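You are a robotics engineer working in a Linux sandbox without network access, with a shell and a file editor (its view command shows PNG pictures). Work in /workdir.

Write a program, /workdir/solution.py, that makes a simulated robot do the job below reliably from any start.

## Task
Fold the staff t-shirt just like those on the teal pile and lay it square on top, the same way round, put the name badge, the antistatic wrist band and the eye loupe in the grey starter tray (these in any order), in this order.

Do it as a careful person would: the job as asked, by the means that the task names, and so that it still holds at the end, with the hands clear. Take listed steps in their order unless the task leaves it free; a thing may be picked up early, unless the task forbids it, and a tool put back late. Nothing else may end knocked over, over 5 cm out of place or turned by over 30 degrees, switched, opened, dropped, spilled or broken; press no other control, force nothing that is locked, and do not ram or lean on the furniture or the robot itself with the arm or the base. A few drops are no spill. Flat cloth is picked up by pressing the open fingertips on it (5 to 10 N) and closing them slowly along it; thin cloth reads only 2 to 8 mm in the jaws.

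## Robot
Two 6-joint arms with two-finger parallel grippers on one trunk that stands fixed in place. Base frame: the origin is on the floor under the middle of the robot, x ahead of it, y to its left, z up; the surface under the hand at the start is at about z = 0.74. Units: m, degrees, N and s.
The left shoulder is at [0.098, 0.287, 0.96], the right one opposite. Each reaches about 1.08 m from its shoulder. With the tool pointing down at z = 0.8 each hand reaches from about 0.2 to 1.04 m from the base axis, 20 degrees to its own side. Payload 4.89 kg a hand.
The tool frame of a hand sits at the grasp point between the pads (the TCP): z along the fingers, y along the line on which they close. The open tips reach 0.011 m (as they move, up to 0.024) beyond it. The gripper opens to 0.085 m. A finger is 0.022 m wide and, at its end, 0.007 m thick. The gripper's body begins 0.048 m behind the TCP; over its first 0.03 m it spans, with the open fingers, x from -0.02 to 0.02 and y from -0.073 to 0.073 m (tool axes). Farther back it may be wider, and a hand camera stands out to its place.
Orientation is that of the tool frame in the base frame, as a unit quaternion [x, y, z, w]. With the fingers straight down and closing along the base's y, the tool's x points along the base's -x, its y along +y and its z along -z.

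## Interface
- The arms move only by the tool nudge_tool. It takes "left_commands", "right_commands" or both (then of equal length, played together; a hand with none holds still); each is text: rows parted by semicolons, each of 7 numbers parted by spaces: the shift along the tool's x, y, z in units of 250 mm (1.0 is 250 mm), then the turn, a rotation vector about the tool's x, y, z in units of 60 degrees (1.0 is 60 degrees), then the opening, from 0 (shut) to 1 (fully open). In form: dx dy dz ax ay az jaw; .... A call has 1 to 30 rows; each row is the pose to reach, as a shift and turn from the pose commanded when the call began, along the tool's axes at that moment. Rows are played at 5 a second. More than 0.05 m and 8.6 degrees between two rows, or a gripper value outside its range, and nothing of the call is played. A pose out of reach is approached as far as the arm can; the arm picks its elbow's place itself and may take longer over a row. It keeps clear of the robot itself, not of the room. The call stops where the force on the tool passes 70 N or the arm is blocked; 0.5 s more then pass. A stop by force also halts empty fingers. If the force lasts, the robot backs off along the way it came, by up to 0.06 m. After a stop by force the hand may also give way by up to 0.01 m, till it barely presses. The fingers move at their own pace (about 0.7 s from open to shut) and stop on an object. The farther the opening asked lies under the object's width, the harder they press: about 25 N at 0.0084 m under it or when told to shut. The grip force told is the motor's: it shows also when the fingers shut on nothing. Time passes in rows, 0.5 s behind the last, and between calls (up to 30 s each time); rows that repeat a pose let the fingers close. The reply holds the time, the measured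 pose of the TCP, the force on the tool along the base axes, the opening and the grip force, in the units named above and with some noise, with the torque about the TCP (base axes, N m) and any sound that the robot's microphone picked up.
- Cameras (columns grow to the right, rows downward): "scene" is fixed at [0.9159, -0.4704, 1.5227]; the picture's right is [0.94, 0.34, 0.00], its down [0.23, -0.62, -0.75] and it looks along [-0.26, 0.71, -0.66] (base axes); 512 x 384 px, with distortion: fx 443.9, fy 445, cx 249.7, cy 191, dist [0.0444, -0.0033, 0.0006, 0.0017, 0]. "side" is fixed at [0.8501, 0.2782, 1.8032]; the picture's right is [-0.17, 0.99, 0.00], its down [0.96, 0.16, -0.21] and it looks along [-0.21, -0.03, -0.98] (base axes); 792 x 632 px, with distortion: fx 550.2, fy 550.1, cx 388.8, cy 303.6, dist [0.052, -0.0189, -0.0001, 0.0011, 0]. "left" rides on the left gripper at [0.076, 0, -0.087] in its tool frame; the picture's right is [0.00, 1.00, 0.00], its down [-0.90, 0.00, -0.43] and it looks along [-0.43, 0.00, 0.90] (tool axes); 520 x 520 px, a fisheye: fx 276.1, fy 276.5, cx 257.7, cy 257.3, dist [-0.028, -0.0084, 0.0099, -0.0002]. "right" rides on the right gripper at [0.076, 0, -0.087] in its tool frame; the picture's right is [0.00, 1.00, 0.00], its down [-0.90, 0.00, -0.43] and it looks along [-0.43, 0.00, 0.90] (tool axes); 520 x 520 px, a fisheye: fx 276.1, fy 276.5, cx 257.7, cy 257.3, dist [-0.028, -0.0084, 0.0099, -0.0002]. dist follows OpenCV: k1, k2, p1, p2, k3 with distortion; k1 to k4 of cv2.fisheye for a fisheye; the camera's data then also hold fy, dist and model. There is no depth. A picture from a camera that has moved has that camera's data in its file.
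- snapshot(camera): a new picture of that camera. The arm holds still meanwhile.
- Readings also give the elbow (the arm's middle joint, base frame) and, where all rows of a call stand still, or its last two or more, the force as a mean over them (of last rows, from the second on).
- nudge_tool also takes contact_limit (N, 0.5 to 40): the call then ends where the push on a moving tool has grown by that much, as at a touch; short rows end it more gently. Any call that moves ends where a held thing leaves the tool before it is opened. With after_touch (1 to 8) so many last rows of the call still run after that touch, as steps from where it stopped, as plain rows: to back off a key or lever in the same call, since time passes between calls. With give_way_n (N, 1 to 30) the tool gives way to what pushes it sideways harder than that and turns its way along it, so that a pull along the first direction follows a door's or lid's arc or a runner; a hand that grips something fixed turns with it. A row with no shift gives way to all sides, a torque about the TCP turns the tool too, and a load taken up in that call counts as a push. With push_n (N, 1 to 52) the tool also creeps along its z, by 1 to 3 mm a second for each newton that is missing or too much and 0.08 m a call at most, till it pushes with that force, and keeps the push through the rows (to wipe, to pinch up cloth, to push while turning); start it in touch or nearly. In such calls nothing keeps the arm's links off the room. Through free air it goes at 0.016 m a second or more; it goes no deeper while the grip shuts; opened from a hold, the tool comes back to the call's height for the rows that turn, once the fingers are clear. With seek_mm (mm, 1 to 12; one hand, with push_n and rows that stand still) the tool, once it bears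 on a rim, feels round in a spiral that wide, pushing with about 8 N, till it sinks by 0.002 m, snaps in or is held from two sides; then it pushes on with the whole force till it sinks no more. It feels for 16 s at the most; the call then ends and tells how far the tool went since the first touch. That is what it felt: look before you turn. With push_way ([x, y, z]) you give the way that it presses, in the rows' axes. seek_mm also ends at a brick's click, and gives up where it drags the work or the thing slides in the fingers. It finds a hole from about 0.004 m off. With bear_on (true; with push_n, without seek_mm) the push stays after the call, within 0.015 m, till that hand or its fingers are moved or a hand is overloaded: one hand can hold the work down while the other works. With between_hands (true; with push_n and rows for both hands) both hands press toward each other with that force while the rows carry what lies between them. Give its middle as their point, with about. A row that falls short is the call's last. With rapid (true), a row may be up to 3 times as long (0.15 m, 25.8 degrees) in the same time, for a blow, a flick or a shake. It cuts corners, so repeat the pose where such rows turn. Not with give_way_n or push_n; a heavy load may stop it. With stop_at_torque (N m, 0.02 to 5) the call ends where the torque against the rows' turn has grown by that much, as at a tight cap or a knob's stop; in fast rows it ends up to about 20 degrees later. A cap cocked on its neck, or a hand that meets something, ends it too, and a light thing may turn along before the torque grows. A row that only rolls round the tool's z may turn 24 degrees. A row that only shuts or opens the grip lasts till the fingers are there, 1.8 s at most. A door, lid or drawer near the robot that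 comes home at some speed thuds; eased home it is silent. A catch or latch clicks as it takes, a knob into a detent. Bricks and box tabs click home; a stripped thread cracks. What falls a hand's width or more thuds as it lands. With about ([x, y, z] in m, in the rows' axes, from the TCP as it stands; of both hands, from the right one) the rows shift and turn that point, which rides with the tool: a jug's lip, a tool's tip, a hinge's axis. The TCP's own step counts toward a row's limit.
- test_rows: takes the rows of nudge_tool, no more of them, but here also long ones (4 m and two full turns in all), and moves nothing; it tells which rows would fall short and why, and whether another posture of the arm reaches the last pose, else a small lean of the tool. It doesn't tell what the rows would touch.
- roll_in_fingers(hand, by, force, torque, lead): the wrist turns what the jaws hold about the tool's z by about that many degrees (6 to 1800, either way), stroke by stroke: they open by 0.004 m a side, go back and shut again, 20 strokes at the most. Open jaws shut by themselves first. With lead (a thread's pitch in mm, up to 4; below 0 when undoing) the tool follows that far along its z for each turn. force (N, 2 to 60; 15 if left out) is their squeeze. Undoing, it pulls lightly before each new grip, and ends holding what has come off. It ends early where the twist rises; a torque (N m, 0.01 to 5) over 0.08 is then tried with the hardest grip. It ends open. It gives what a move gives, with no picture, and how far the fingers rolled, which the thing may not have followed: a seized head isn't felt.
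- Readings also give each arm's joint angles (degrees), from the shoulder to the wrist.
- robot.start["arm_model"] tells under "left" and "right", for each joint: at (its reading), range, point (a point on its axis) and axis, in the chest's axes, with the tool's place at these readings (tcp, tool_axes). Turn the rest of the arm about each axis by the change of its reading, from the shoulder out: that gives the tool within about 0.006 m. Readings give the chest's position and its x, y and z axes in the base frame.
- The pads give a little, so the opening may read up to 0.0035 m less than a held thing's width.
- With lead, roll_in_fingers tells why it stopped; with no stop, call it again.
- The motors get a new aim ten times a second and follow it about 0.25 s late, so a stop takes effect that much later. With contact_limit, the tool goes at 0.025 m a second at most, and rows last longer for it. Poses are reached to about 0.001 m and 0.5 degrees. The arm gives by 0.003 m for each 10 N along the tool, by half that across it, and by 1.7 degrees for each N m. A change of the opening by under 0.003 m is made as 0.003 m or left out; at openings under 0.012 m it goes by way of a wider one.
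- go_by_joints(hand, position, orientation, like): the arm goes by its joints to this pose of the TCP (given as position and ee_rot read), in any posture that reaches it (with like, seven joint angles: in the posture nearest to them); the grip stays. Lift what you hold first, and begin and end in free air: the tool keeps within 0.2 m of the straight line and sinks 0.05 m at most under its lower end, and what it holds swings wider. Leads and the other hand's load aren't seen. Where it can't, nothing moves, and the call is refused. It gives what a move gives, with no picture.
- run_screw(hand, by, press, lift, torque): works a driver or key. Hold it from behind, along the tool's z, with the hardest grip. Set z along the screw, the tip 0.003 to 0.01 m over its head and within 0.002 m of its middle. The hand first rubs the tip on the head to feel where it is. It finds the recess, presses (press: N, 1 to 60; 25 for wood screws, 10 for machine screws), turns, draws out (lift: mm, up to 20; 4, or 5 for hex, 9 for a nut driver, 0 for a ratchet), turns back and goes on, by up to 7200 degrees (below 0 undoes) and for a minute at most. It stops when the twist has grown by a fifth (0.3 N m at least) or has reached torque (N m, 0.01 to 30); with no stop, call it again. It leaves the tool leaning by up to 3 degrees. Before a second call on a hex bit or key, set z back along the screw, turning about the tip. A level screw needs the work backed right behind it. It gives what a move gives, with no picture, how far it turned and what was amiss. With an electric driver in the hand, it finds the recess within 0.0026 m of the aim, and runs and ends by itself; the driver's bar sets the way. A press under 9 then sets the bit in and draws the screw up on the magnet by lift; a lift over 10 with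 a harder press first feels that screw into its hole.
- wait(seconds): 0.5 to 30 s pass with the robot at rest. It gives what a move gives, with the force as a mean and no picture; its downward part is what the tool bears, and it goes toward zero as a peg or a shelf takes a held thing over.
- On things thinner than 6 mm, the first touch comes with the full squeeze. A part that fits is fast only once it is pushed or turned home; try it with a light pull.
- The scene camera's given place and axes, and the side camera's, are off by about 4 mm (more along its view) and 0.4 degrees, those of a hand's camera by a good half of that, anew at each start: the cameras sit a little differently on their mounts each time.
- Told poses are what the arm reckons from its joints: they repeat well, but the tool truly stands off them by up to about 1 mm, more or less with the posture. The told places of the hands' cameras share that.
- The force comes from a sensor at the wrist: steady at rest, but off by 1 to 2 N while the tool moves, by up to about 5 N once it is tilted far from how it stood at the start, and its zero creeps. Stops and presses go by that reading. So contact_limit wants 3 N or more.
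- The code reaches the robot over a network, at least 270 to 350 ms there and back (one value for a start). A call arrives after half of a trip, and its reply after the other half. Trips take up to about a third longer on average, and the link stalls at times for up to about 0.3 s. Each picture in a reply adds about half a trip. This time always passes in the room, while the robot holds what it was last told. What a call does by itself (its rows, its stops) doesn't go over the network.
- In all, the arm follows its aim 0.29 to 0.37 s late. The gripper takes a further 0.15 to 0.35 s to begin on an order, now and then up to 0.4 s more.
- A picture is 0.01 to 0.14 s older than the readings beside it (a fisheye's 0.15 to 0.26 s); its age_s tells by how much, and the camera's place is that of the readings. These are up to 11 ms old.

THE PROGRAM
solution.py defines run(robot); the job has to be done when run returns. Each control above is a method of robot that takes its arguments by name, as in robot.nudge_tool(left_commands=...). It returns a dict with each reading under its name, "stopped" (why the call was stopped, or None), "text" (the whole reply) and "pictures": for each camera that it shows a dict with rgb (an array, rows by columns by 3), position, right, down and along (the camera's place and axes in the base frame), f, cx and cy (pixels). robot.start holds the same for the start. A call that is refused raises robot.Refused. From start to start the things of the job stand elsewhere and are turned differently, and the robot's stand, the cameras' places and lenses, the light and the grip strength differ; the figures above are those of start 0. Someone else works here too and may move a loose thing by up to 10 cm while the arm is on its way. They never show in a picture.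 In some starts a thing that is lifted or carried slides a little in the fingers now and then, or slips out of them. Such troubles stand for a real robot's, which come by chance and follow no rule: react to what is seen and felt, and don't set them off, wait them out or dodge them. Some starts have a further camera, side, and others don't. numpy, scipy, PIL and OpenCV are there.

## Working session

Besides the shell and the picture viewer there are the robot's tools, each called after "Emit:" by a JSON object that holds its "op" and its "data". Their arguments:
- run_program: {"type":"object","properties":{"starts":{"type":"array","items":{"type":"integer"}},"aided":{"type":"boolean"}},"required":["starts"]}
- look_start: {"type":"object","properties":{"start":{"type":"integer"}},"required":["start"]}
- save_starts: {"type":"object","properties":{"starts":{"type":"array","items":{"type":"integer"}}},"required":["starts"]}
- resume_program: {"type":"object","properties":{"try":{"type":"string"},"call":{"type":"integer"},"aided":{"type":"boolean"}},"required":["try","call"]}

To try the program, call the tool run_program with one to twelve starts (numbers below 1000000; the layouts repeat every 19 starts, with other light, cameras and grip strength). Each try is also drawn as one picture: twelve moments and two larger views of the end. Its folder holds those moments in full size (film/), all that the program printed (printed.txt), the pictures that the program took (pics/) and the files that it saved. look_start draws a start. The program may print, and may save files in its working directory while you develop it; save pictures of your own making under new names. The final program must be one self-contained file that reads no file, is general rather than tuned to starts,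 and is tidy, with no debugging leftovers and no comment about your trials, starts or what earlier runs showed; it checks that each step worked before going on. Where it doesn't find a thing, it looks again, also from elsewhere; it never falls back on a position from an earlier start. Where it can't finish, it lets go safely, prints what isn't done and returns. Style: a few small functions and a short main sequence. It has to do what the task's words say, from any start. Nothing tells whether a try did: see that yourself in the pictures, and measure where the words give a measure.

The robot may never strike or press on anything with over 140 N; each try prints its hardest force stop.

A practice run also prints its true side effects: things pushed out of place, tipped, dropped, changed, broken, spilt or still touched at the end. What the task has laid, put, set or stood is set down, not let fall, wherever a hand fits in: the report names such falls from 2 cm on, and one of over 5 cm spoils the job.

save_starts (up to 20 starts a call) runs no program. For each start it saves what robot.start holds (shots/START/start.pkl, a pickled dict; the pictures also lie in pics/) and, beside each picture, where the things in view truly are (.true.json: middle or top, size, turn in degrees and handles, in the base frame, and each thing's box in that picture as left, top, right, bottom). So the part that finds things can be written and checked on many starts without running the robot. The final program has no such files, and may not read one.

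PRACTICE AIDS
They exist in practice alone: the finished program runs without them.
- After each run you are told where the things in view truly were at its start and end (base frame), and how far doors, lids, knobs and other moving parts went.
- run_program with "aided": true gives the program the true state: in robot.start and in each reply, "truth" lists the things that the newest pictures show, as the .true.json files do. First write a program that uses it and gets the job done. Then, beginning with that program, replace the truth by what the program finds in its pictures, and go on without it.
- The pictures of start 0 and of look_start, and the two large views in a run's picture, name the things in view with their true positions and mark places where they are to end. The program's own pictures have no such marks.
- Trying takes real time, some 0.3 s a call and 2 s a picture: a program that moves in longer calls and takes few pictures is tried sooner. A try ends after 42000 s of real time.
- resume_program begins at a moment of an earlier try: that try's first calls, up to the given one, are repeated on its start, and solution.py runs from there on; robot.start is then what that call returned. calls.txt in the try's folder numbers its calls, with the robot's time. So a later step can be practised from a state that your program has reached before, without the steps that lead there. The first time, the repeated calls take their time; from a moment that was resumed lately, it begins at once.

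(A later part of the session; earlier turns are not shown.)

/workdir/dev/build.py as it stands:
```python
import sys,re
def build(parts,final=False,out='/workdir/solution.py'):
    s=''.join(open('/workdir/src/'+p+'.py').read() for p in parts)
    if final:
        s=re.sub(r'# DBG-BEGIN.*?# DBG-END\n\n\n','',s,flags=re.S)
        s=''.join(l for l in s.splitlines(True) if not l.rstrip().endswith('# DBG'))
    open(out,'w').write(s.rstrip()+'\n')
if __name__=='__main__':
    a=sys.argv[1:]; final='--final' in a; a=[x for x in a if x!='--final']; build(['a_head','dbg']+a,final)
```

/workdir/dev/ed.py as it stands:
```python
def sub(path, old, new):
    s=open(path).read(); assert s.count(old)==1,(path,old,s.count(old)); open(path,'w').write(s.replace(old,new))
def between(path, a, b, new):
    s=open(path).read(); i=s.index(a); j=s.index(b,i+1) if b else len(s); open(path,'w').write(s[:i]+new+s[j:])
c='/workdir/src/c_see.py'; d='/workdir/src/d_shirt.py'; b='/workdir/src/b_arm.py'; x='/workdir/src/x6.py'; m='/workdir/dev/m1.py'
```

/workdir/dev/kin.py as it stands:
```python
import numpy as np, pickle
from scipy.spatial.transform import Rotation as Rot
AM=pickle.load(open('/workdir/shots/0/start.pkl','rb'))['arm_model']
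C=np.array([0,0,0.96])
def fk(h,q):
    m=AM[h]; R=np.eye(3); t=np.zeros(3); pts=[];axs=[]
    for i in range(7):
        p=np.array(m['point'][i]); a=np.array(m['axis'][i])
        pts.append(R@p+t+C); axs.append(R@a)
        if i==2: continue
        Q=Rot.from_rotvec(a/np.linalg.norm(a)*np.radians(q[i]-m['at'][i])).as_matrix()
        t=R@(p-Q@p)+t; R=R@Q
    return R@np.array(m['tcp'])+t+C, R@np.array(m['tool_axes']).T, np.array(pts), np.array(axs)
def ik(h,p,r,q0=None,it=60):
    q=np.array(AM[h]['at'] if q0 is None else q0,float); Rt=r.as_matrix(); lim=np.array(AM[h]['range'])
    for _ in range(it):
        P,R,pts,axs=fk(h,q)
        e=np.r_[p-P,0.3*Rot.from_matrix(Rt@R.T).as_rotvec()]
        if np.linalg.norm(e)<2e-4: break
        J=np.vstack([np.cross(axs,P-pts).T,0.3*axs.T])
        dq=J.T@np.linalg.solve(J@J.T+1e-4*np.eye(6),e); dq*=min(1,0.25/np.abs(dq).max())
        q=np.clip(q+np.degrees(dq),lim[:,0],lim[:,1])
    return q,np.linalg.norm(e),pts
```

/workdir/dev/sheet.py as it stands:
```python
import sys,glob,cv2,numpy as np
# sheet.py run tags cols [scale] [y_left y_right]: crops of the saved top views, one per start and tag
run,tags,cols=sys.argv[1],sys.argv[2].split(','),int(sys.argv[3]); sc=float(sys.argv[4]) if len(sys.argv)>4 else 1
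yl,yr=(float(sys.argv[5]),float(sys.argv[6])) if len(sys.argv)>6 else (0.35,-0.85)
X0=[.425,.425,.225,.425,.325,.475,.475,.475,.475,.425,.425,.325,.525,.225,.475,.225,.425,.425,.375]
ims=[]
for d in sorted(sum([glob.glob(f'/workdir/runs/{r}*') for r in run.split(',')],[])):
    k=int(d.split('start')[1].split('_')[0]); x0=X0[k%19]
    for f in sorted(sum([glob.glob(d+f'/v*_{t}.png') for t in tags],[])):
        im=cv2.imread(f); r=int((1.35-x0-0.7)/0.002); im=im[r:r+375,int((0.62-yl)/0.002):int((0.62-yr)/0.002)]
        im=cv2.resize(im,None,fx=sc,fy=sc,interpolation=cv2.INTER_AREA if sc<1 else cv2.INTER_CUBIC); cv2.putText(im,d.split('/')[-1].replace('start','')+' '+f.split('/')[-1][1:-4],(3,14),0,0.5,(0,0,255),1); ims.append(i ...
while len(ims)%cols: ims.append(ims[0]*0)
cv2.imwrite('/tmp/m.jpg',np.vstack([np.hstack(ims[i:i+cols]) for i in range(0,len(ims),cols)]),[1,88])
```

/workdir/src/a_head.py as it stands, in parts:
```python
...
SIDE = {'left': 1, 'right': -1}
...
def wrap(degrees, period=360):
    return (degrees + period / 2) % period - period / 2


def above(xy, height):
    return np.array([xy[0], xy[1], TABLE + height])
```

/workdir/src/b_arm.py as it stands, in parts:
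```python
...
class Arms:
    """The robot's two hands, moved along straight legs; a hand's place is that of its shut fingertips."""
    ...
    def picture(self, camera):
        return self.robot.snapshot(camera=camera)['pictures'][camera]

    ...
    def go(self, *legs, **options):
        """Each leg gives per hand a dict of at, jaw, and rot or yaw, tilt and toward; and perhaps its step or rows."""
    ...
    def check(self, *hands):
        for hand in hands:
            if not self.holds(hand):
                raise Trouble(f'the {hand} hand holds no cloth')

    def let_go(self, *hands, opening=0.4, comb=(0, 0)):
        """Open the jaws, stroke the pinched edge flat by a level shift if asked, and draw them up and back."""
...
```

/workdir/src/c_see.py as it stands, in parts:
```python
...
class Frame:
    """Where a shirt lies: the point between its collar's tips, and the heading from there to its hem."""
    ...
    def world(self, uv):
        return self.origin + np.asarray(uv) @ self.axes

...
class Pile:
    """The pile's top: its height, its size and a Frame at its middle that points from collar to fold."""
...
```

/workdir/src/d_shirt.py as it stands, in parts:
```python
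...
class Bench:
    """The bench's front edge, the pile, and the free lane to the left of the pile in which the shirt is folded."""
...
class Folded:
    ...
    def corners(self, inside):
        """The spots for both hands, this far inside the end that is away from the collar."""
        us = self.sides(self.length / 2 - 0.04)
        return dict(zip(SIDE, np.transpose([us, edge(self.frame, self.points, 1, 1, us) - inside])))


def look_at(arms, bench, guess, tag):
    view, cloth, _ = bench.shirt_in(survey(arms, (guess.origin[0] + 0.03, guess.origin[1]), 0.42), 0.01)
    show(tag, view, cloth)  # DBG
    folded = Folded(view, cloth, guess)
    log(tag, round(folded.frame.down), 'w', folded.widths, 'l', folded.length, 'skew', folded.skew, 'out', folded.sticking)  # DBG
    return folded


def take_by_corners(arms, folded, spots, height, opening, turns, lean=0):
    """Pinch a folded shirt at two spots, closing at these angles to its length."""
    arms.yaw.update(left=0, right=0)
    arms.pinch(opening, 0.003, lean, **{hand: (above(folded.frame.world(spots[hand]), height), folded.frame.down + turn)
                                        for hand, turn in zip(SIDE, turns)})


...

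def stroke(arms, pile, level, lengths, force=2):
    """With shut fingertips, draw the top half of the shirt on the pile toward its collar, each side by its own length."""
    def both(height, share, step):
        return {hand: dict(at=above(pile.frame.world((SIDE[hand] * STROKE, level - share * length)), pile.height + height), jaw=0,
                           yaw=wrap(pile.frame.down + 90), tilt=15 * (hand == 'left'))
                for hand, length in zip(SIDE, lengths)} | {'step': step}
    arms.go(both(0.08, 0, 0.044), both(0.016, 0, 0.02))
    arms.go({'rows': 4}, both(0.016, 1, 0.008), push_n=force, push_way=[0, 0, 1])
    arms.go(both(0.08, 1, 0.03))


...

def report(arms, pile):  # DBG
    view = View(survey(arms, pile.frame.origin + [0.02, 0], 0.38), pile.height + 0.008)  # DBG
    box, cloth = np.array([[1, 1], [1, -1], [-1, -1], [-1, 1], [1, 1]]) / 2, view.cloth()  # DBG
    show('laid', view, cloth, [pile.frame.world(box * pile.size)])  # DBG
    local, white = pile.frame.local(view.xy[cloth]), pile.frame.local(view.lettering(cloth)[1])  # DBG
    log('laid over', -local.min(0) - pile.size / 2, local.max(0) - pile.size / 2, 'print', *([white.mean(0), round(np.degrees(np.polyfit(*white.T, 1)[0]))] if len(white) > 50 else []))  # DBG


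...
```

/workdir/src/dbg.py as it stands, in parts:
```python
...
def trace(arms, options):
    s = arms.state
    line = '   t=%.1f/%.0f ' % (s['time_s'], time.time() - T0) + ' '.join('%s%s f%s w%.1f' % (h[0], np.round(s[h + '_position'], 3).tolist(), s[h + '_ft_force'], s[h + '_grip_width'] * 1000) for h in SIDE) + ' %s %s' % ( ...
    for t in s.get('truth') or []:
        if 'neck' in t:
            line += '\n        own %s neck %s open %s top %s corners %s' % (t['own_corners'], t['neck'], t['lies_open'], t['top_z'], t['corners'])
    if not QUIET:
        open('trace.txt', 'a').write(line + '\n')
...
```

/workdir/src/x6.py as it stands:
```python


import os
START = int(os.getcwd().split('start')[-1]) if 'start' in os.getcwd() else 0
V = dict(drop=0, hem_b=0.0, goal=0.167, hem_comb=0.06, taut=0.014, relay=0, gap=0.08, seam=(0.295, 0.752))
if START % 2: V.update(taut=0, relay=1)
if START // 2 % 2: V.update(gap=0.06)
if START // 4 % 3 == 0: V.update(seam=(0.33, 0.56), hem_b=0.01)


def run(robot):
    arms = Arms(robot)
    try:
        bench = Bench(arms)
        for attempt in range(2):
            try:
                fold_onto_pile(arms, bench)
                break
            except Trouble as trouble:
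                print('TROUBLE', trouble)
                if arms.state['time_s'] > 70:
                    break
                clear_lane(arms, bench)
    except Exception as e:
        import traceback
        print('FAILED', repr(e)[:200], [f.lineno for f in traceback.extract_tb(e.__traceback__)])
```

```bash
cd /workdir; grep '^#' runs/024_start487/trace.txt | head; grep -n 't=25[0-9]\|t=26\|t=27\|t=28\|t=29' -A1 runs/024_start487/trace.txt | cut -c1-330 | head -40; cat runs/025*/printed.txt; cat runs/026*/printed.txt
```

```text
# tray False 0.83 [0.868, 0.358] 90
# name badge False 0.893 [0.599, 0.396] 164
# wrist band False 0.506 [0.679, 0.286] 90
# eye loupe False 0.905 [0.686, 0.393] 90
# pile 0.004
# bench 0.526 0.225 [0.753, -0.632] [0.284, 0.356] 0.038 lack 0.005
# pile 0.003
# pile 0.003
# pile 0.005
# pile 0.005
19:   t=29.4/36 l[0.45, 0.3, 1.104] f[0.0, -0.5, -0.3] w85.1 r[0.729, -0.152, 1.285] f[-0.5, 0.2, -0.4] w85.1  
20-        own [[0.66, -0.081, 0.744], [0.765, -0.052, 0.742], [0.676, -0.201, 0.752], [0.685, -0.012, 0.741]] neck [0.866, -0.103, 0.744] open 0.12 top 0.884
--
112:   t=251.4/3772 l[0.45, 0.3, 1.104] f[0.3, -0.3, 0.3] w42.8 r[0.845, -0.343, 0.76] f[2.1, 0.6, 0.8] w85.1  
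113-        own [[0.656, -0.096, 0.76], [0.79, -0.093, 0.772], [0.657, -0.039, 0.767], [0.742, -0.003, 0.744]] neck [0.683, -0.154, 0.742] open 0.29 top 0.794
114:   t=253.4/3774 l[0.45, 0.299, 1.104] f[0.0, -0.6, -0.1] w42.8 r[0.87, -0.343, 0.903] f[0.2, 0.2, -1.4] w85.1  
115-        own [[0.656, -0.096, 0.76], [0.79, -0.093, 0.772], [0.657, -0.039, 0.767], [0.742, -0.003, 0.744]] neck [0.683, -0.154, 0.742] open 0.29 top 0.794
116:   t=256.1/3776 l[0.45, 0.3, 1.104] f[-0.3, 0.1, 0.0] w42.8 r[0.683, -0.342, 1.124] f[0.2, 0.9, -0.7] w85.1  
117-        own [[0.656, -0.096, 0.76], [0.79, -0.093, 0.772], [0.657, -0.039, 0.767], [0.742, -0.003, 0.744]] neck [0.683, -0.154, 0.742] open 0.29 top 0.794
--
119:   t=260.6/3793 l[0.568, -0.096, 0.779] f[-0.1, 0.0, 0.9] w59.9 r[0.811, -0.089, 0.78] f[-0.2, 0.6, 0.3] w60.5  
120-        own [[0.656, -0.097, 0.76], [0.791, -0.09, 0.771], [0.657, -0.039, 0.767], [0.742, -0.003, 0.744]] neck [0.683, -0.154, 0.742] open 0.29 top 0.784
121:   t=265.8/3938 l[0.569, -0.095, 0.773] f[1.0, 1.5, 7.9] w4.3 r[0.811, -0.088, 0.772] f[-1.4, 2.5, 7.0] w7.6 {'push_n': 7, 'push_way': [-0.0045, -0.1408, 0.99]} 
122-        own [[0.653, -0.109, 0.754], [0.791, -0.093, 0.776], [0.657, -0.051, 0.766], [0.743, -0.014, 0.744]] neck [0.68, -0.151, 0.745] open 0.28 top 0.777
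123:   t=270.9/4153 l[0.563, 0.081, 1.13] f[1.4, 0.1, 0.1] w4.0 r[0.8, 0.078, 1.128] f[-0.8, 0.6, -1.3] w6.8  
124-        own [[0.649, 0.096, 1.122], [0.78, 0.075, 1.127], [0.653, 0.096, 1.039], [0.736, 0.077, 1.005]] neck [0.68, 0.02, 1.093] open 0.08 top 1.13
125:   t=273.6/4268 l[0.559, 0.081, 1.141] f[1.5, 0.5, 0.3] w4.0 r[0.8, 0.079, 1.126] f[-1.4, 0.9, -0.7] w6.8  
126-        own [[0.646, 0.093, 1.131], [0.78, 0.077, 1.125], [0.648, 0.096, 1.045], [0.728, 0.079, 1.01]] neck [0.678, 0.021, 1.103] open 0.09 top 1.136
127:   t=280.9/4591 l[0.45, -0.215, 1.14] f[0.4, 0.0, -0.2] w4.0 r[0.457, -0.462, 1.126] f[0.2, 1.0, -1.8] w6.8  
128-        own [[0.465, -0.301, 1.129], [0.455, -0.441, 1.129], [0.473, -0.305, 1.036], [0.437, -0.377, 1.002]] neck [0.395, -0.332, 1.1] open 0.08 top 1.135
129:   t=286.2/4826 l[0.739, -0.212, 0.829] f[-0.5, -0.3, 2.0] w4.0 r[0.731, -0.459, 0.83] f[-1.0, 0.5, 0.3] w6.8  
130-        own [[0.765, -0.294, 0.82], [0.73, -0.439, 0.834], [0.656, -0.29, 0.787], [0.636, -0.378, 0.794]] neck [0.698, -0.33, 0.843] open 0.23 top 0.858
131:   t=290.8/4952 l[0.823, -0.199, 0.925] f[0.8, 0.8, 0.8] w51.7 r[0.83, -0.458, 0.928] f[0.7, 0.6, -1.5] w50.8  
132-        own [[0.77, -0.302, 0.808], [0.78, -0.438, 0.794], [0.656, -0.29, 0.787], [0.636, -0.379, 0.794]] neck [0.781, -0.331, 0.792] open 0.26 top 0.839
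133:   t=296.1/4958 l[0.448, 0.299, 1.102] f[0.7, -0.3, 0.1] w51.7 r[0.659, -0.339, 1.144] f[0.1, 0.8, -0.3] w85.1  
134-        own [[0.77, -0.302, 0.808], [0.78, -0.438, 0.794], [0.656, -0.29, 0.787], [0.636, -0.379, 0.794]] neck [0.781, -0.331, 0.792] open 0.26 top 0.839
[0.73, -0.146] 180.138 [0.669, 0.362]
aside 99 w [0.052, 0.084] l 0.204 skew 0.003 out 0.011
pinch 0.0 41.2
Traceback (most recent call last):
  File "solution.py", line 1007, in run
    lay_on_pile(arms, pile, folded)
    ~~~~~~~~~~~^^^^^^^^^^^^^^^^^^^^
  File "solution.py", line 777, in lay_on_pile
    take_by_corners(arms, folded, {hand: (u, v) for hand, u in zip(SIDE, us)}, 0.014, gap / 0.085, (0, 0), 8)
    ~~~~~~~~~~~~~~~^^^^^^^^^^^^^^^^^^^^^^^^^^^^^^^^^^^^^^^^^^^^^^^^^^^^^^^^^^^^^^^^^^^^^^^^^^^^^^^^^^^^^^^^^^
  File "solution.py", line 723, in take_by_corners
    arms.pinch(opening, 0.003, lean, **{hand: (above(folded.frame.world(spots[hand]), height), folded.frame.down + turn)
    ~~~~~~~~~~^^^^^^^^^^^^^^^^^^^^^^^^^^^^^^^^^^^^^^^^^^^^^^^^^^^^^^^^^^^^^^^^^^^^^^^^^^^^^^^^^^^^^^^^^^^^^^^^^^^^^^^^^^
  File "solution.py", line 240, in pinch
    self.go({hand: dict(at=p + [0, 0, 0.01], rot=self.rot(hand), jaw=opening + 0.15), 'rows': 3},
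    ~~~~~~~^^^^^^^^^^^^^^^^^^^^^^^^^^^^^^^^^^^^^^^^^^^^^^^^^^^^^^^^^^^^^^^^^^^^^^^^^^^^^^^^^^^^^^
  File "solution.py", line 208, in go
    stopped = self.play({hand: path[1:] for hand, path in paths.items()}, **options)
  File "solution.py", line 171, in play
    raise Trouble(refusal) from None
<run_path>.Trouble: 1.09118 is not a number from 0 to 1
[0.644, -0.338] 181.333 [0.284, 0.356]
aside 91 w [0.287, 0.28] l 0.37 skew -0.005 out 0.008
pinch 8.8 7.2
hanging 0.003 lying 0
{'left': np.float64(-88.66666666666666), 'right': np.float64(-88.66666666666666)}
laid over [-0.001, -0.012] [0.012, -0.002] print [-0.003, 0.024] -2
laid over [0.001, 0.06] [0.013, -0.001] print
laid over [0.004, 0.111] [0.029, -0.001] print [0.004, 0.039] 0
```

```bash
cd /workdir; cp src/d_shirt.py dev/d_shirt_033.py; PYTHONPATH=dev python3 - <<'E'
from ed import *
between(d,'def stroke(','def report(','''def lay_by_fold(arms, pile, folded):
    """Hang the folded shirt by its fold, turn it, and lay it face up along the pile, collar first."""
    spots = folded.corners(0.018)
    take_by_corners(arms, folded, spots, 0.012, 0.5, (180, 180))
    us, drop = np.array([u for u, _ in spots.values()]), folded.length - 0.018
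    yaws, turn, high = dict(arms.yaw), wrap(pile.frame.down - 180 - folded.frame.down), pile.height + drop + 0.04
    lifted, end = folded.frame.world((us.mean(), 0)), pile.size[1] / 2 - 0.018
    start = pile.frame.world((0, end - drop - 0.03))

    def pose(middle, share, height, step=0.03):
        bar = Frame(middle, folded.frame.down + turn * share)
        return {hand: dict(at=above(bar.world((u, 0)), height), yaw=yaws[hand] + turn * share, tilt=15 * (hand == 'left'))
                for hand, u in zip(SIDE, us - us.mean())} | {'step': step}

    def over_pile(short, height):
        return pose(pile.frame.world((0, end - short)), 1, pile.height + height, 0.022)
    arms.go(pose(folded.frame.world((us.mean(), 0.3 * drop)), 0, 0.6 * drop), pose(lifted, 0, high), {'rows': 3})
    arms.check('left', 'right')
    arms.picture('scene')  # DBG
    arms.go(*[pose(lifted + (start - lifted) * t, t, high) for t in np.linspace(0, 1, 4)], {'rows': 5})
    arms.check('left', 'right')
    arms.picture('scene')  # DBG
    arms.go(over_pile(drop + 0.03, drop + 0.01), over_pile(drop - 0.06, drop - 0.05), over_pile(0.25 * drop, 0.25 * drop + 0.035),
            over_pile(0, 0.026))
    arms.check('left', 'right')
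    arms.let_go('left', 'right', opening=0.5, comb=0.03 * pile.frame.axes[1])


''')
E
cat > src/x9.py <<'E'
V = dict()


def run(robot):
    arms = Arms(robot)
    pile = Pile.__new__(Pile)
    pile.height, pile.size, pile.frame = 0.038, np.array([0.284, 0.356]), Frame((0.644, -0.338), 181.3)
    bench = Bench.__new__(Bench)
    bench.front, bench.left, bench.near, bench.pile = 0.526, 0.225, 0.581, pile
    folded = look_at(arms, bench, Frame((0.69, 0.03), 90), 'aside')
    lay_by_fold(arms, pile, folded)
    report(arms, pile)
E
python3 dev/build.py b_arm c_see d_shirt e_things x9; python3 -c "import solution"
```

```text
(no output)
```

Emit:
{"op": "resume_program", "data": {"try": "024_start487", "call": 69, "aided": true}}

```text
start 487: the program ran to its end; ended at 300 s after 12 calls; force stops 0; side effects: staff pile was pushed out of place; picture: runs/034_start487/film.png
truly, at the start (base frame, m): teal staff t-shirt middle [0.754, -0.072, 0.784], its own corners (two of the hem, then the upper outer ends) [[0.66, -0.081, 0.744], [0.765, -0.052, 0.742], [0.676, -0.201, 0.752], [0.685, -0.012, 0.741]], the middle of its top edge [0.866, -0.103, 0.744], 12% lying open; name badge middle [0.598, 0.396, 0.748], turned 164.0 degrees; grey starter tray inside top [0.87, 0.359, 0.744], turned -91.0 degrees; antistatic wrist band middle [0.682, 0.286, 0.749], turned 95.0 degrees; eye loupe middle [0.686, 0.393, 0.757], turned 89.0 degrees
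truly, at the end (base frame, m): teal staff t-shirt middle [0.639, -0.343, 0.79], its own corners (two of the hem, then the upper outer ends) [[0.749, -0.198, 0.78], [0.64, -0.466, 0.781], [0.771, -0.416, 0.78], [0.751, -0.309, 0.78]], the middle of its top edge [0.839, -0.319, 0.763], 36% lying open; name badge middle [0.598, 0.396, 0.748], turned 164.0 degrees; grey starter tray inside top [0.87, 0.359, 0.744], turned -91.0 degrees; antistatic wrist band middle [0.682, 0.286, 0.749], turned 95.0 degrees; eye loupe middle [0.686, 0.393, 0.757], turned 89.0 degrees; folded teal t-shirt middle [0.646, -0.34, 0.769], turned -89.0 degrees; folded teal t-shirt middle [0.662, -0.347, 0.749], turned -91.0 degrees
aside 91 w [0.286, 0.28] l 0.37 skew -0.005 out 0.008
pinch 7.2 7.6
laid over [0.035, 0.017] [0.037, 0.024] print
```

```bash
cd /workdir; ls runs/034_start487 runs/034_start487/pics runs/034_start487/film; cat runs/034_start487/trace.txt | cut -c1-260
```

```text
runs/034_start487:
calls.txt
film
film.png
pics
printed.txt
solution.py
trace.txt
v01_aside.png
v02_laid.png

runs/034_start487/film:
00_256s.png
01_256s.png
02_273s.png
03_273s.png
04_273s.png
05_278s.png
06_278s.png
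07_285s.png
08_285s.png
09_285s.png
10_300s.png
11_300s.png

runs/034_start487/pics:
097_right.json
097_right.png
099_right.json
099_right.png
104_scene.json
104_scene.png
106_scene.json
106_scene.png
110_right.json
110_right.png
   t=259.9/5 l[0.45, 0.3, 1.104] f[0.2, 0.1, -0.7] w42.8 r[0.717, 0.028, 1.184] f[-0.2, 0.6, 0.1] w85.1  
        own [[0.656, -0.096, 0.76], [0.79, -0.093, 0.772], [0.657, -0.039, 0.767], [0.742, -0.003, 0.744]] neck [0.683, -0.154, 0.742] open 0.29 top 0.794 corners [[0.816, -0.147, 0.746], [0.816, 0.197, 0.755], [0.546, 0.193, 0.749], [0.563, -0.149, 0.748]]
   t=264.2/26 l[0.566, 0.186, 0.777] f[0.4, -0.3, 0.2] w43.2 r[0.795, 0.178, 0.778] f[-0.3, 1.1, 0.1] w42.5  
        own [[0.656, -0.096, 0.76], [0.79, -0.093, 0.772], [0.657, -0.039, 0.767], [0.742, -0.003, 0.744]] neck [0.683, -0.154, 0.742] open 0.29 top 0.795 corners [[0.816, -0.147, 0.746], [0.816, 0.197, 0.752], [0.546, 0.193, 0.748], [0.563, -0.149, 0.748]]
   t=272.9/328 l[0.566, 0.186, 0.772] f[1.2, 1.1, 6.8] w7.2 r[0.795, 0.18, 0.773] f[-3.6, 1.3, 8.1] w7.6 {'push_n': 7, 'push_way': [0.1052, -0.0038, 0.9944]} 
        own [[0.648, -0.086, 0.762], [0.791, -0.083, 0.772], [0.653, -0.03, 0.768], [0.741, 0.003, 0.744]] neck [0.68, -0.147, 0.742] open 0.29 top 0.794 corners [[0.813, -0.141, 0.746], [0.811, 0.205, 0.753], [0.549, 0.197, 0.743], [0.56, -0.141, 0.748]]
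   t=277.9/454 l[0.565, 0.018, 1.189] f[2.3, -0.1, 0.2] w2.9 r[0.797, 0.015, 1.188] f[-2.2, 0.7, -0.9] w3.6  
        own [[0.589, 0.001, 0.87], [0.822, -0.061, 0.913], [0.789, 0.008, 0.861], [0.687, 0.016, 0.894]] neck [0.683, 0.048, 0.803] open 0.1 top 1.182 corners [[0.834, -0.047, 0.919], [0.857, 0.077, 0.859], [0.545, 0.046, 0.86], [0.557, -0.052, 0.905]]
   t=284.3/605 l[0.848, -0.206, 1.184] f[2.2, 0.5, 2.2] w2.3 r[0.864, -0.449, 1.192] f[-0.2, 2.7, -0.8] w3.6  
        own [[0.87, -0.214, 0.87], [0.788, -0.462, 0.917], [0.866, -0.422, 0.859], [0.869, -0.318, 0.894]] neck [0.895, -0.31, 0.811] open 0.1 top 1.187 corners [[0.937, -0.185, 0.854], [0.815, -0.201, 0.896], [0.789, -0.464, 0.945], [0.899, -0.511, 0.856]]
   t=291.1/790 l[0.48, -0.22, 0.826] f[1.1, -1.9, 1.0] w2.3 r[0.487, -0.458, 0.829] f[1.5, 1.9, -0.6] w3.6  
        own [[0.749, -0.198, 0.78], [0.64, -0.466, 0.781], [0.771, -0.416, 0.78], [0.751, -0.309, 0.78]] neck [0.839, -0.319, 0.763] open 0.35 top 0.827 corners [[0.83, -0.485, 0.775], [0.805, -0.173, 0.751], [0.481, -0.202, 0.793], [0.465, -0.475, 0.793]]
   t=294.2/870 l[0.442, -0.207, 0.924] f[0.5, -0.1, 0.6] w42.5 r[0.456, -0.458, 0.928] f[0.0, 0.4, -1.4] w42.5  
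        own [[0.749, -0.198, 0.78], [0.64, -0.466, 0.781], [0.771, -0.416, 0.78], [0.751, -0.309, 0.78]] neck [0.839, -0.319, 0.763] open 0.36 top 0.821 corners [[0.831, -0.485, 0.775], [0.805, -0.173, 0.75], [0.481, -0.202, 0.794], [0.46, -0.475, 0.797]]
   t=299.4/875 l[0.448, 0.3, 1.103] f[0.4, -0.2, -0.7] w42.5 r[0.661, -0.339, 1.144] f[-0.4, 0.9, -0.7] w85.1  
        own [[0.749, -0.198, 0.78], [0.64, -0.466, 0.781], [0.771, -0.416, 0.78], [0.751, -0.309, 0.78]] neck [0.839, -0.319, 0.763] open 0.36 top 0.821 corners [[0.831, -0.485, 0.775], [0.805, -0.173, 0.75], [0.481, -0.202, 0.794], [0.46, -0.475, 0.797]]
```

View /workdir/runs/034_start487/film.png

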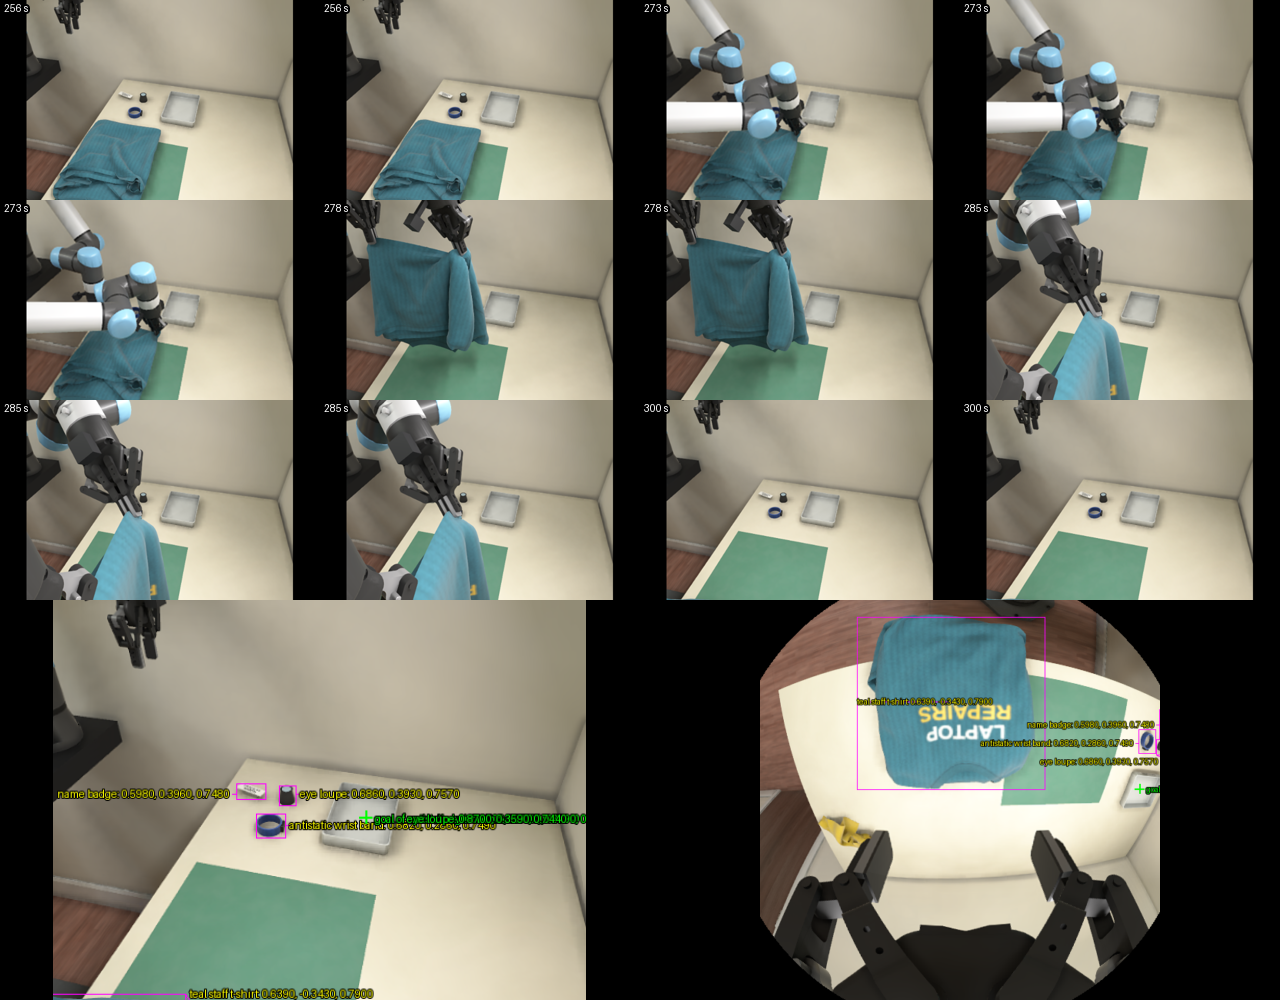

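```bash
cd /workdir; sed -n 40,60p runs/024_start487/calls.txt | tr '\n' ';'; echo; grep -A1 't=\(17[5-9]\|18\|19\|20[0-9]\|21[0-9]\)[0-9]*\.' runs/024_start487/trace.txt | cut -c1-250 | sed -n 1,40p
python3 - <<'E'
import re,glob,numpy as np
for d in sorted(glob.glob('/workdir/runs/024_start*')):
    L=open(d+'/trace.txt').read().split('\n'); rows=[]
    for i,l in enumerate(L):
        m=re.match(r'\s+t=([\d.]+)/\d+ l(\[.*?\]).* r(\[.*?\]) f',l)
        if m and 'neck' in L[i+1]:
            rows.append((float(m[1]),eval(m[2]),eval(m[3]),eval(re.search(r'neck (\[.*?\])',L[i+1])[1]),'push_n' in l))
    for i,r in enumerate(rows[:-1]):
        n=rows[i+1]
        if r[4] and abs(n[1][2]-r[1][2]-0.215)<0.01 and abs(n[1][1]-r[1][1])<0.02:
            print(d[-3:],'drag',round(n[3][1]-r[3][1],3),'then',round(rows[i+2][3][1]-r[3][1],3), re.findall(r'double.*',open(d+'/printed.txt').read()))
E
```

```text
40 147.3 s nudge_tool;41 151.4 s nudge_tool;42 159.7 s nudge_tool;43 163.6 s nudge_tool;44 167.1 s nudge_tool;45 171.8 s nudge_tool;46 172.2 s snapshot;47 176.4 s nudge_tool;48 184.2 s nudge_tool;49 192.1 s nudge_tool;50 194.7 s nudge_tool;51 199.4 s nudge_tool;52 203.5 s nudge_tool;53 208.2 s nudge_tool;54 208.6 s snapshot;55 212.6 s nudge_tool;56 217.9 s nudge_tool;57 221.0 s nudge_tool;58 224.1 s nudge_tool;59 227.8 s nudge_tool;60 228.2 s snapshot;
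   t=176.4/2550 l[0.599, 0.222, 0.773] f[0.8, 0.4, 0.3] w42.5 r[0.818, 0.205, 0.772] f[-0.6, 1.1, 0.3] w42.5  
        own [[0.682, 0.234, 0.752], [0.765, 0.216, 0.754], [0.672, -0.301, 0.778], [0.746, -0.286, 0.745]] neck [0.678, -0.433, 0.742] open 0.52 top 0.78
   t=184.2/2678 l[0.6, 0.222, 0.769] f[1.0, -0.9, 6.6] w5.2 r[0.818, 0.204, 0.772] f[-0.7, 1.5, 0.6] w42.5 {'push_n': 7, 'push_way': [0.0019, -0.006, 1.0]} 
        own [[0.676, 0.243, 0.759], [0.765, 0.218, 0.754], [0.669, -0.289, 0.778], [0.743, -0.276, 0.745]] neck [0.673, -0.423, 0.742] open 0.52 top 0.78
   t=192.1/2857 l[0.6, 0.223, 0.769] f[1.2, -0.8, 7.1] w5.2 r[0.819, 0.205, 0.77] f[-2.4, 2.5, 7.1] w5.6 {'push_n': 7, 'push_way': [0.3588, 0.0021, 0.9334]} 
        own [[0.675, 0.24, 0.753], [0.789, 0.215, 0.754], [0.669, -0.289, 0.778], [0.743, -0.276, 0.745]] neck [0.673, -0.423, 0.742] open 0.51 top 0.781
   t=194.7/2956 l[0.592, 0.226, 0.98] f[1.3, 1.1, 1.0] w4.3 r[0.814, 0.207, 0.98] f[-1.3, 0.5, -0.7] w3.6  
        own [[0.678, 0.227, 0.977], [0.796, 0.212, 0.943], [0.669, -0.203, 0.778], [0.743, -0.191, 0.745]] neck [0.671, -0.337, 0.742] open 0.44 top 0.987
   t=199.4/3125 l[0.572, -0.264, 0.788] f[0.8, 1.3, 2.0] w4.9 r[0.805, -0.28, 0.789] f[-0.6, 1.0, -0.2] w3.6  
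        own [[0.655, -0.296, 0.782], [0.779, -0.285, 0.777], [0.659, -0.255, 0.762], [0.74, -0.222, 0.744]] neck [0.664, -0.362, 0.742] open 0.28 top 0.796
   t=203.5/3270 l[0.558, -0.306, 0.883] f[0.9, -0.1, 1.1] w42.8 r[0.803, -0.34, 0.888] f[0.2, 0.3, -1.0] w42.8  
        own [[0.654, -0.311, 0.76], [0.763, -0.332, 0.774], [0.658, -0.253, 0.766], [0.74, -0.222, 0.744]] neck [0.664, -0.362, 0.742] open 0.28 top 0.795
   t=208.2/3274 l[0.447, 0.299, 1.106] f[0.2, 0.0, -0.1] w42.8 r[0.721, -0.183, 1.184] f[0.1, 0.5, -0.4] w85.1  
        own [[0.654, -0.311, 0.76], [0.763, -0.332, 0.774], [0.658, -0.253, 0.766], [0.74, -0.222, 0.744]] neck [0.664, -0.362, 0.742] open 0.28 top 0.795
   t=212.6/3299 l[0.592, -0.017, 0.779] f[0.3, -0.1, 1.0] w42.8 r[0.828, -0.055, 0.779] f[0.1, 0.4, -0.3] w42.8  
        own [[0.653, -0.311, 0.76], [0.764, -0.331, 0.775], [0.658, -0.253, 0.766], [0.741, -0.222, 0.744]] neck [0.664, -0.362, 0.742] open 0.28 top 0.796
   t=217.9/3562 l[0.593, -0.018, 0.775] f[0.1, -2.0, 8.0] w5.6 r[0.828, -0.054, 0.772] f[0.5, 1.5, 6.7] w6.8 {'push_n': 7, 'push_way': [-0.0009, 0.0021, 1.0]} 
        own [[0.646, -0.299, 0.761], [0.774, -0.32, 0.772], [0.654, -0.242, 0.767], [0.744, -0.218, 0.744]] neck [0.664, -0.36, 0.742] open 0.28 top 0.794
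456 drag 0.083 then 0.07 ['double 86 w [0.266, 0.28] l 0.363 skew 0.014 out 0.013']
458 drag 0.066 then 0.047 ['double 94 w [0.27, 0.293] l 0.371 skew -0.01 out 0.009']
460 drag 0.088 then 0.074 ['double 90 w [0.277, 0.295] l 0.348 skew -0.005 out 0.008']
461 drag 0.086 then 0.067 ['double 86 w [0.26, 0.294] l 0.345 skew -0.005 out 0.011']
462 drag 0.088 then 0.075 ['double 90 w [0.258, 0.301] l 0.352 skew 0.001 out 0.011']
465 drag 0.086 then 0.078 ['double 89 w [0.278, 0.296] l 0.355 skew 0.004 out 0.007']
467 drag 0.087 then 0.077 ['double 87 w [0.276, 0.286] l 0.354 skew 0.011 out 0.007']
476 drag 0.088 then 0.07 ['double 92 w [0.264, 0.306] l 0.353 skew 0.008 out 0.013']
483 drag 0.077 then 0.056 ['double 94 w [0.298, 0.297] l 0.366 skew 0.012 out 0.009']
487 drag 0.086 then 0.061 ['double 81 w [0.272, 0.289] l 0.359 skew -0.004 out 0.008']
490 drag 0.08 then 0.072 ['double 89 w [0.264, 0.302] l 0.367 skew -0.01 out 0.013']
493 drag 0.078 then 0.063 ['double 89 w [0.302, 0.272] l 0.362 skew 0.017 out 0.01']
```

```bash
cd /workdir; python3 dev/sheet.py 024 strip 4 0.8 0.35 -0.55; cat dev/pair.py dev/paths.py dev/mock.py
```

```text
import sys,glob,re,numpy as np; sys.path.insert(0,'/workdir/dev')
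from kin import fk,ik,Rot,AM
RAD=np.array([.06,.055,.055,.042,.042,.042,.045,.03])
def caps(h,q):
    P,R,pts,ax=fk(h,q); off=pts[1]-pts[0]; e2=pts[3]+off*0.95
    return np.array([(pts[0],pts[1]),(pts[1],e2),(e2,pts[3]),(pts[3],pts[4]),(pts[4],pts[5]),(pts[5],pts[6]),(pts[6],P-R[:,2]*0.06),(P+R@[0.076,0,-0.087],P+R@[0.04,0,-0.11])])
def gap(ql,qr):
    t=np.linspace(0,1,14)[None,:,None]
    a,b=[c[:,:1]+(c[:,1:]-c[:,:1])*t for c in(caps('left',ql),caps('right',qr))]
    d=np.linalg.norm(a[:,None,:,None]-b[None,:,None],axis=-1).min((2,3))-RAD[:,None]-RAD[None]
    return d.min(),np.unravel_index(d.argmin(),d.shape)
def solve(h,p,r,q=None):
    if q is None:
        q=np.array(AM[h]['at'],float); P0,R0,_,_=fk(h,q); r0=Rot.from_matrix(R0); d=(r0.inv()*r).as_rotvec()
        for t in (0.25,0.5,0.75): q,e,_=ik(h,P0+(np.array(p)-P0)*t,r0*Rot.from_rotvec(d*t),q,25)
    return ik(h,np.array(p),r,q,25)[0]
if __name__=='__main__':
    exec(open('/workdir/src/x8.py').readline()); rows=[]
    for k,who,out in REC:
        q={h:None for h in out}; G=[]
        for i in range(len(out['left'])):
            for h in out: q[h]=solve(h,out[h][i][:3],Rot.from_quat(out[h][i][3:]),q[h])
            G.append((*gap(q['left'],q['right']),out['left'][i][:3],out['right'][i][:3]))
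        g=min(G); rows.append((round(g[0],3),tuple(map(int,g[1])),k,who,g[2],g[3]))
    for r in sorted(rows)[:int(sys.argv[1])]: print(*r)
import sys,glob,re
R=[eval(l) for f in glob.glob(f'/workdir/runs/{sys.argv[1]}_start*/trace.txt') for l in open(f)]
for r in sorted(R,key=lambda r:(r[1],r[0])):
    if r[2]!='every row is in reach':
        print(r[0],r[1],' | '.join(re.sub(r' would fall short: row|\(\d is at the shoulder\)|; (no|another).*|short by | m and.*| hand','',l) for l in r[2].split('\n'))[:150],r[3],r[4])
print(len(R))
"""Kinematic stand-in for the robot: checks reach and room clearance of a program's motions."""
import numpy as np, pickle, json, glob, sys
from scipy.spatial.transform import Rotation as Rot
from kin import fk, ik
X0=[.425,.425,.225,.425,.325,.475,.475,.475,.475,.425,.425,.325,.525,.225,.475,.225,.425,.425,.375]
def segdist(a,b,c,d):
    t=np.linspace(0,1,8)[:,None]; return np.linalg.norm((a+(b-a)*t)[:,None]-(c+(d-c)*t)[None],axis=-1).min()
class Mock:
    class Refused(Exception): pass
    def __init__(s,k,quiet=False):
        s.start=pickle.load(open(f'/workdir/shots/{k}/start.pkl','rb')); s.x0=X0[k%19]; s.wall=0.57+(0.05 if k in(17,18) else 0)
        T={}
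        for f in glob.glob(f'/workdir/shots/{k}/pics/*.true.json'):
            for t in json.load(open(f))['things']: T[t['name']]=t
        s.start['truth']=list(T.values())
        s.q={h:np.array(s.start[h+'_joint angles']) for h in('left','right')}; s.jaw={'left':1,'right':1}; s.t=0; s.n=0; s.quiet=quiet
    def reply(s):
        r=dict(s.start); r['pictures']={}; r['time_s']=s.t; r['text']=''
        for h in s.q:
            P,R,pts,_=fk(h,s.q[h]); r[h+'_position']=P.round(4).tolist(); r[h+'_ee_rot']=Rot.from_matrix(R).as_quat().tolist(); r[h+'_joint angles']=s.q[h].tolist(); r[h+'_grip_width']=max(0.004,0.085*s.jaw[h]); r[h+'_elbow']=pts[3].tolist()
        return r
    def chain(s,h):
        P,R,pts,_=fk(h,s.q[h]); return np.array([pts[3],pts[4],pts[5],pts[6],P-R[:,2]*0.06]),P+R@[0.076,0,-0.087],P
    def nudge_tool(s,left_commands=None,right_commands=None,**kw):
        s.n+=1
        rows={h:np.array([[float(v) for v in r.split()] for r in c.split(';')]) for h,c in(('left',left_commands),('right',right_commands)) if c}
        base={h:fk(h,s.q[h])[:2] for h in rows}; n=len(next(iter(rows.values()))); assert n<=30 and all(len(v)==n for v in rows.values())
        k=3 if kw.get('rapid') else 1
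        for h,v in rows.items():
            w=np.vstack([np.zeros(7),v]); assert np.linalg.norm(np.diff(w[:,:3],axis=0),axis=1).max()*0.25<=0.05*k+1e-6,'row too long'
            r=Rot.from_rotvec(w[:,3:6]*60,degrees=True); assert np.degrees((r[:-1].inv()*r[1:]).magnitude()).max()<=8.6*k,'turn too long'
        bad={}
        def note(key,v,lim):
            if v<lim: bad[key]=min(bad.get(key,9),round(float(v),3))
        for i in range(n):
            for h,v in rows.items():
                P,R=base[h]; p=P+R@(v[i,:3]*0.25); r=Rot.from_matrix(R)*Rot.from_rotvec(v[i,3:6]*60,degrees=True)
                q,e,_=ik(h,p,r,s.q[h],it=25); note(h+' jump',-np.abs(q-s.q[h]).max(),-25*k); s.q[h]=q; s.jaw[h]=v[i,6]; note(h+' reach',-e,-0.003)
                c,cam,P=s.chain(h)
                note(h+' wall',s.wall-c[:,1].max()-0.06,0.01)
                note(h+' table',min([c[j,2]-0.74-0.05 for j in range(4) if c[j,0]>s.x0-0.05]+[cam[2]-0.76 if cam[0]>s.x0-0.02 else 1]),0.005)
                note(h+' shelf',min(np.hypot(max(s.x0+0.5-x,0),max(1.46-z,z-1.54,0))-0.06 for x,y,z in np.vstack([c,P])),0.02)
                note(h+' trunk',min(np.hypot(max(x-0.16,0),max(z-0.96,0.85-z,0))-0.05 for x,y,z in np.vstack([c[1:],P])),0.01)
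                note(h+' wrist sing',abs(np.sin(np.radians(q[5]))),0.17)
            a,b=s.chain('left')[0],s.chain('right')[0]
            note('arms',min(segdist(a[u],a[u+1],b[w],b[w+1]) for u in range(4) for w in range(4))-0.12,0.02)
        s.t+=n*0.2+0.9
        if bad and not s.quiet: print('  !! call',s.n,bad,{h:fk(h,s.q[h])[0].round(2).tolist() for h in rows})
        s.bad=bad
        return s.reply()
    def wait(s,seconds): s.t+=seconds; return s.reply()
    def snapshot(s,camera): s.n+=1; s.t+=0.4; return {'pictures':{camera:s.start['pictures'].get(camera)},'stopped':None}
if __name__=='__main__':
    import os; sys.path.insert(0,'/workdir'); import solution; os.makedirs('/tmp/mock',exist_ok=True); os.chdir('/tmp/mock')
    solution.QUIET=True
    for k in sys.argv[1:]:
        m=Mock(int(k)); print('== start',k,'x0',m.x0); solution.run(m); print('time',round(m.t),'calls',m.n)
```

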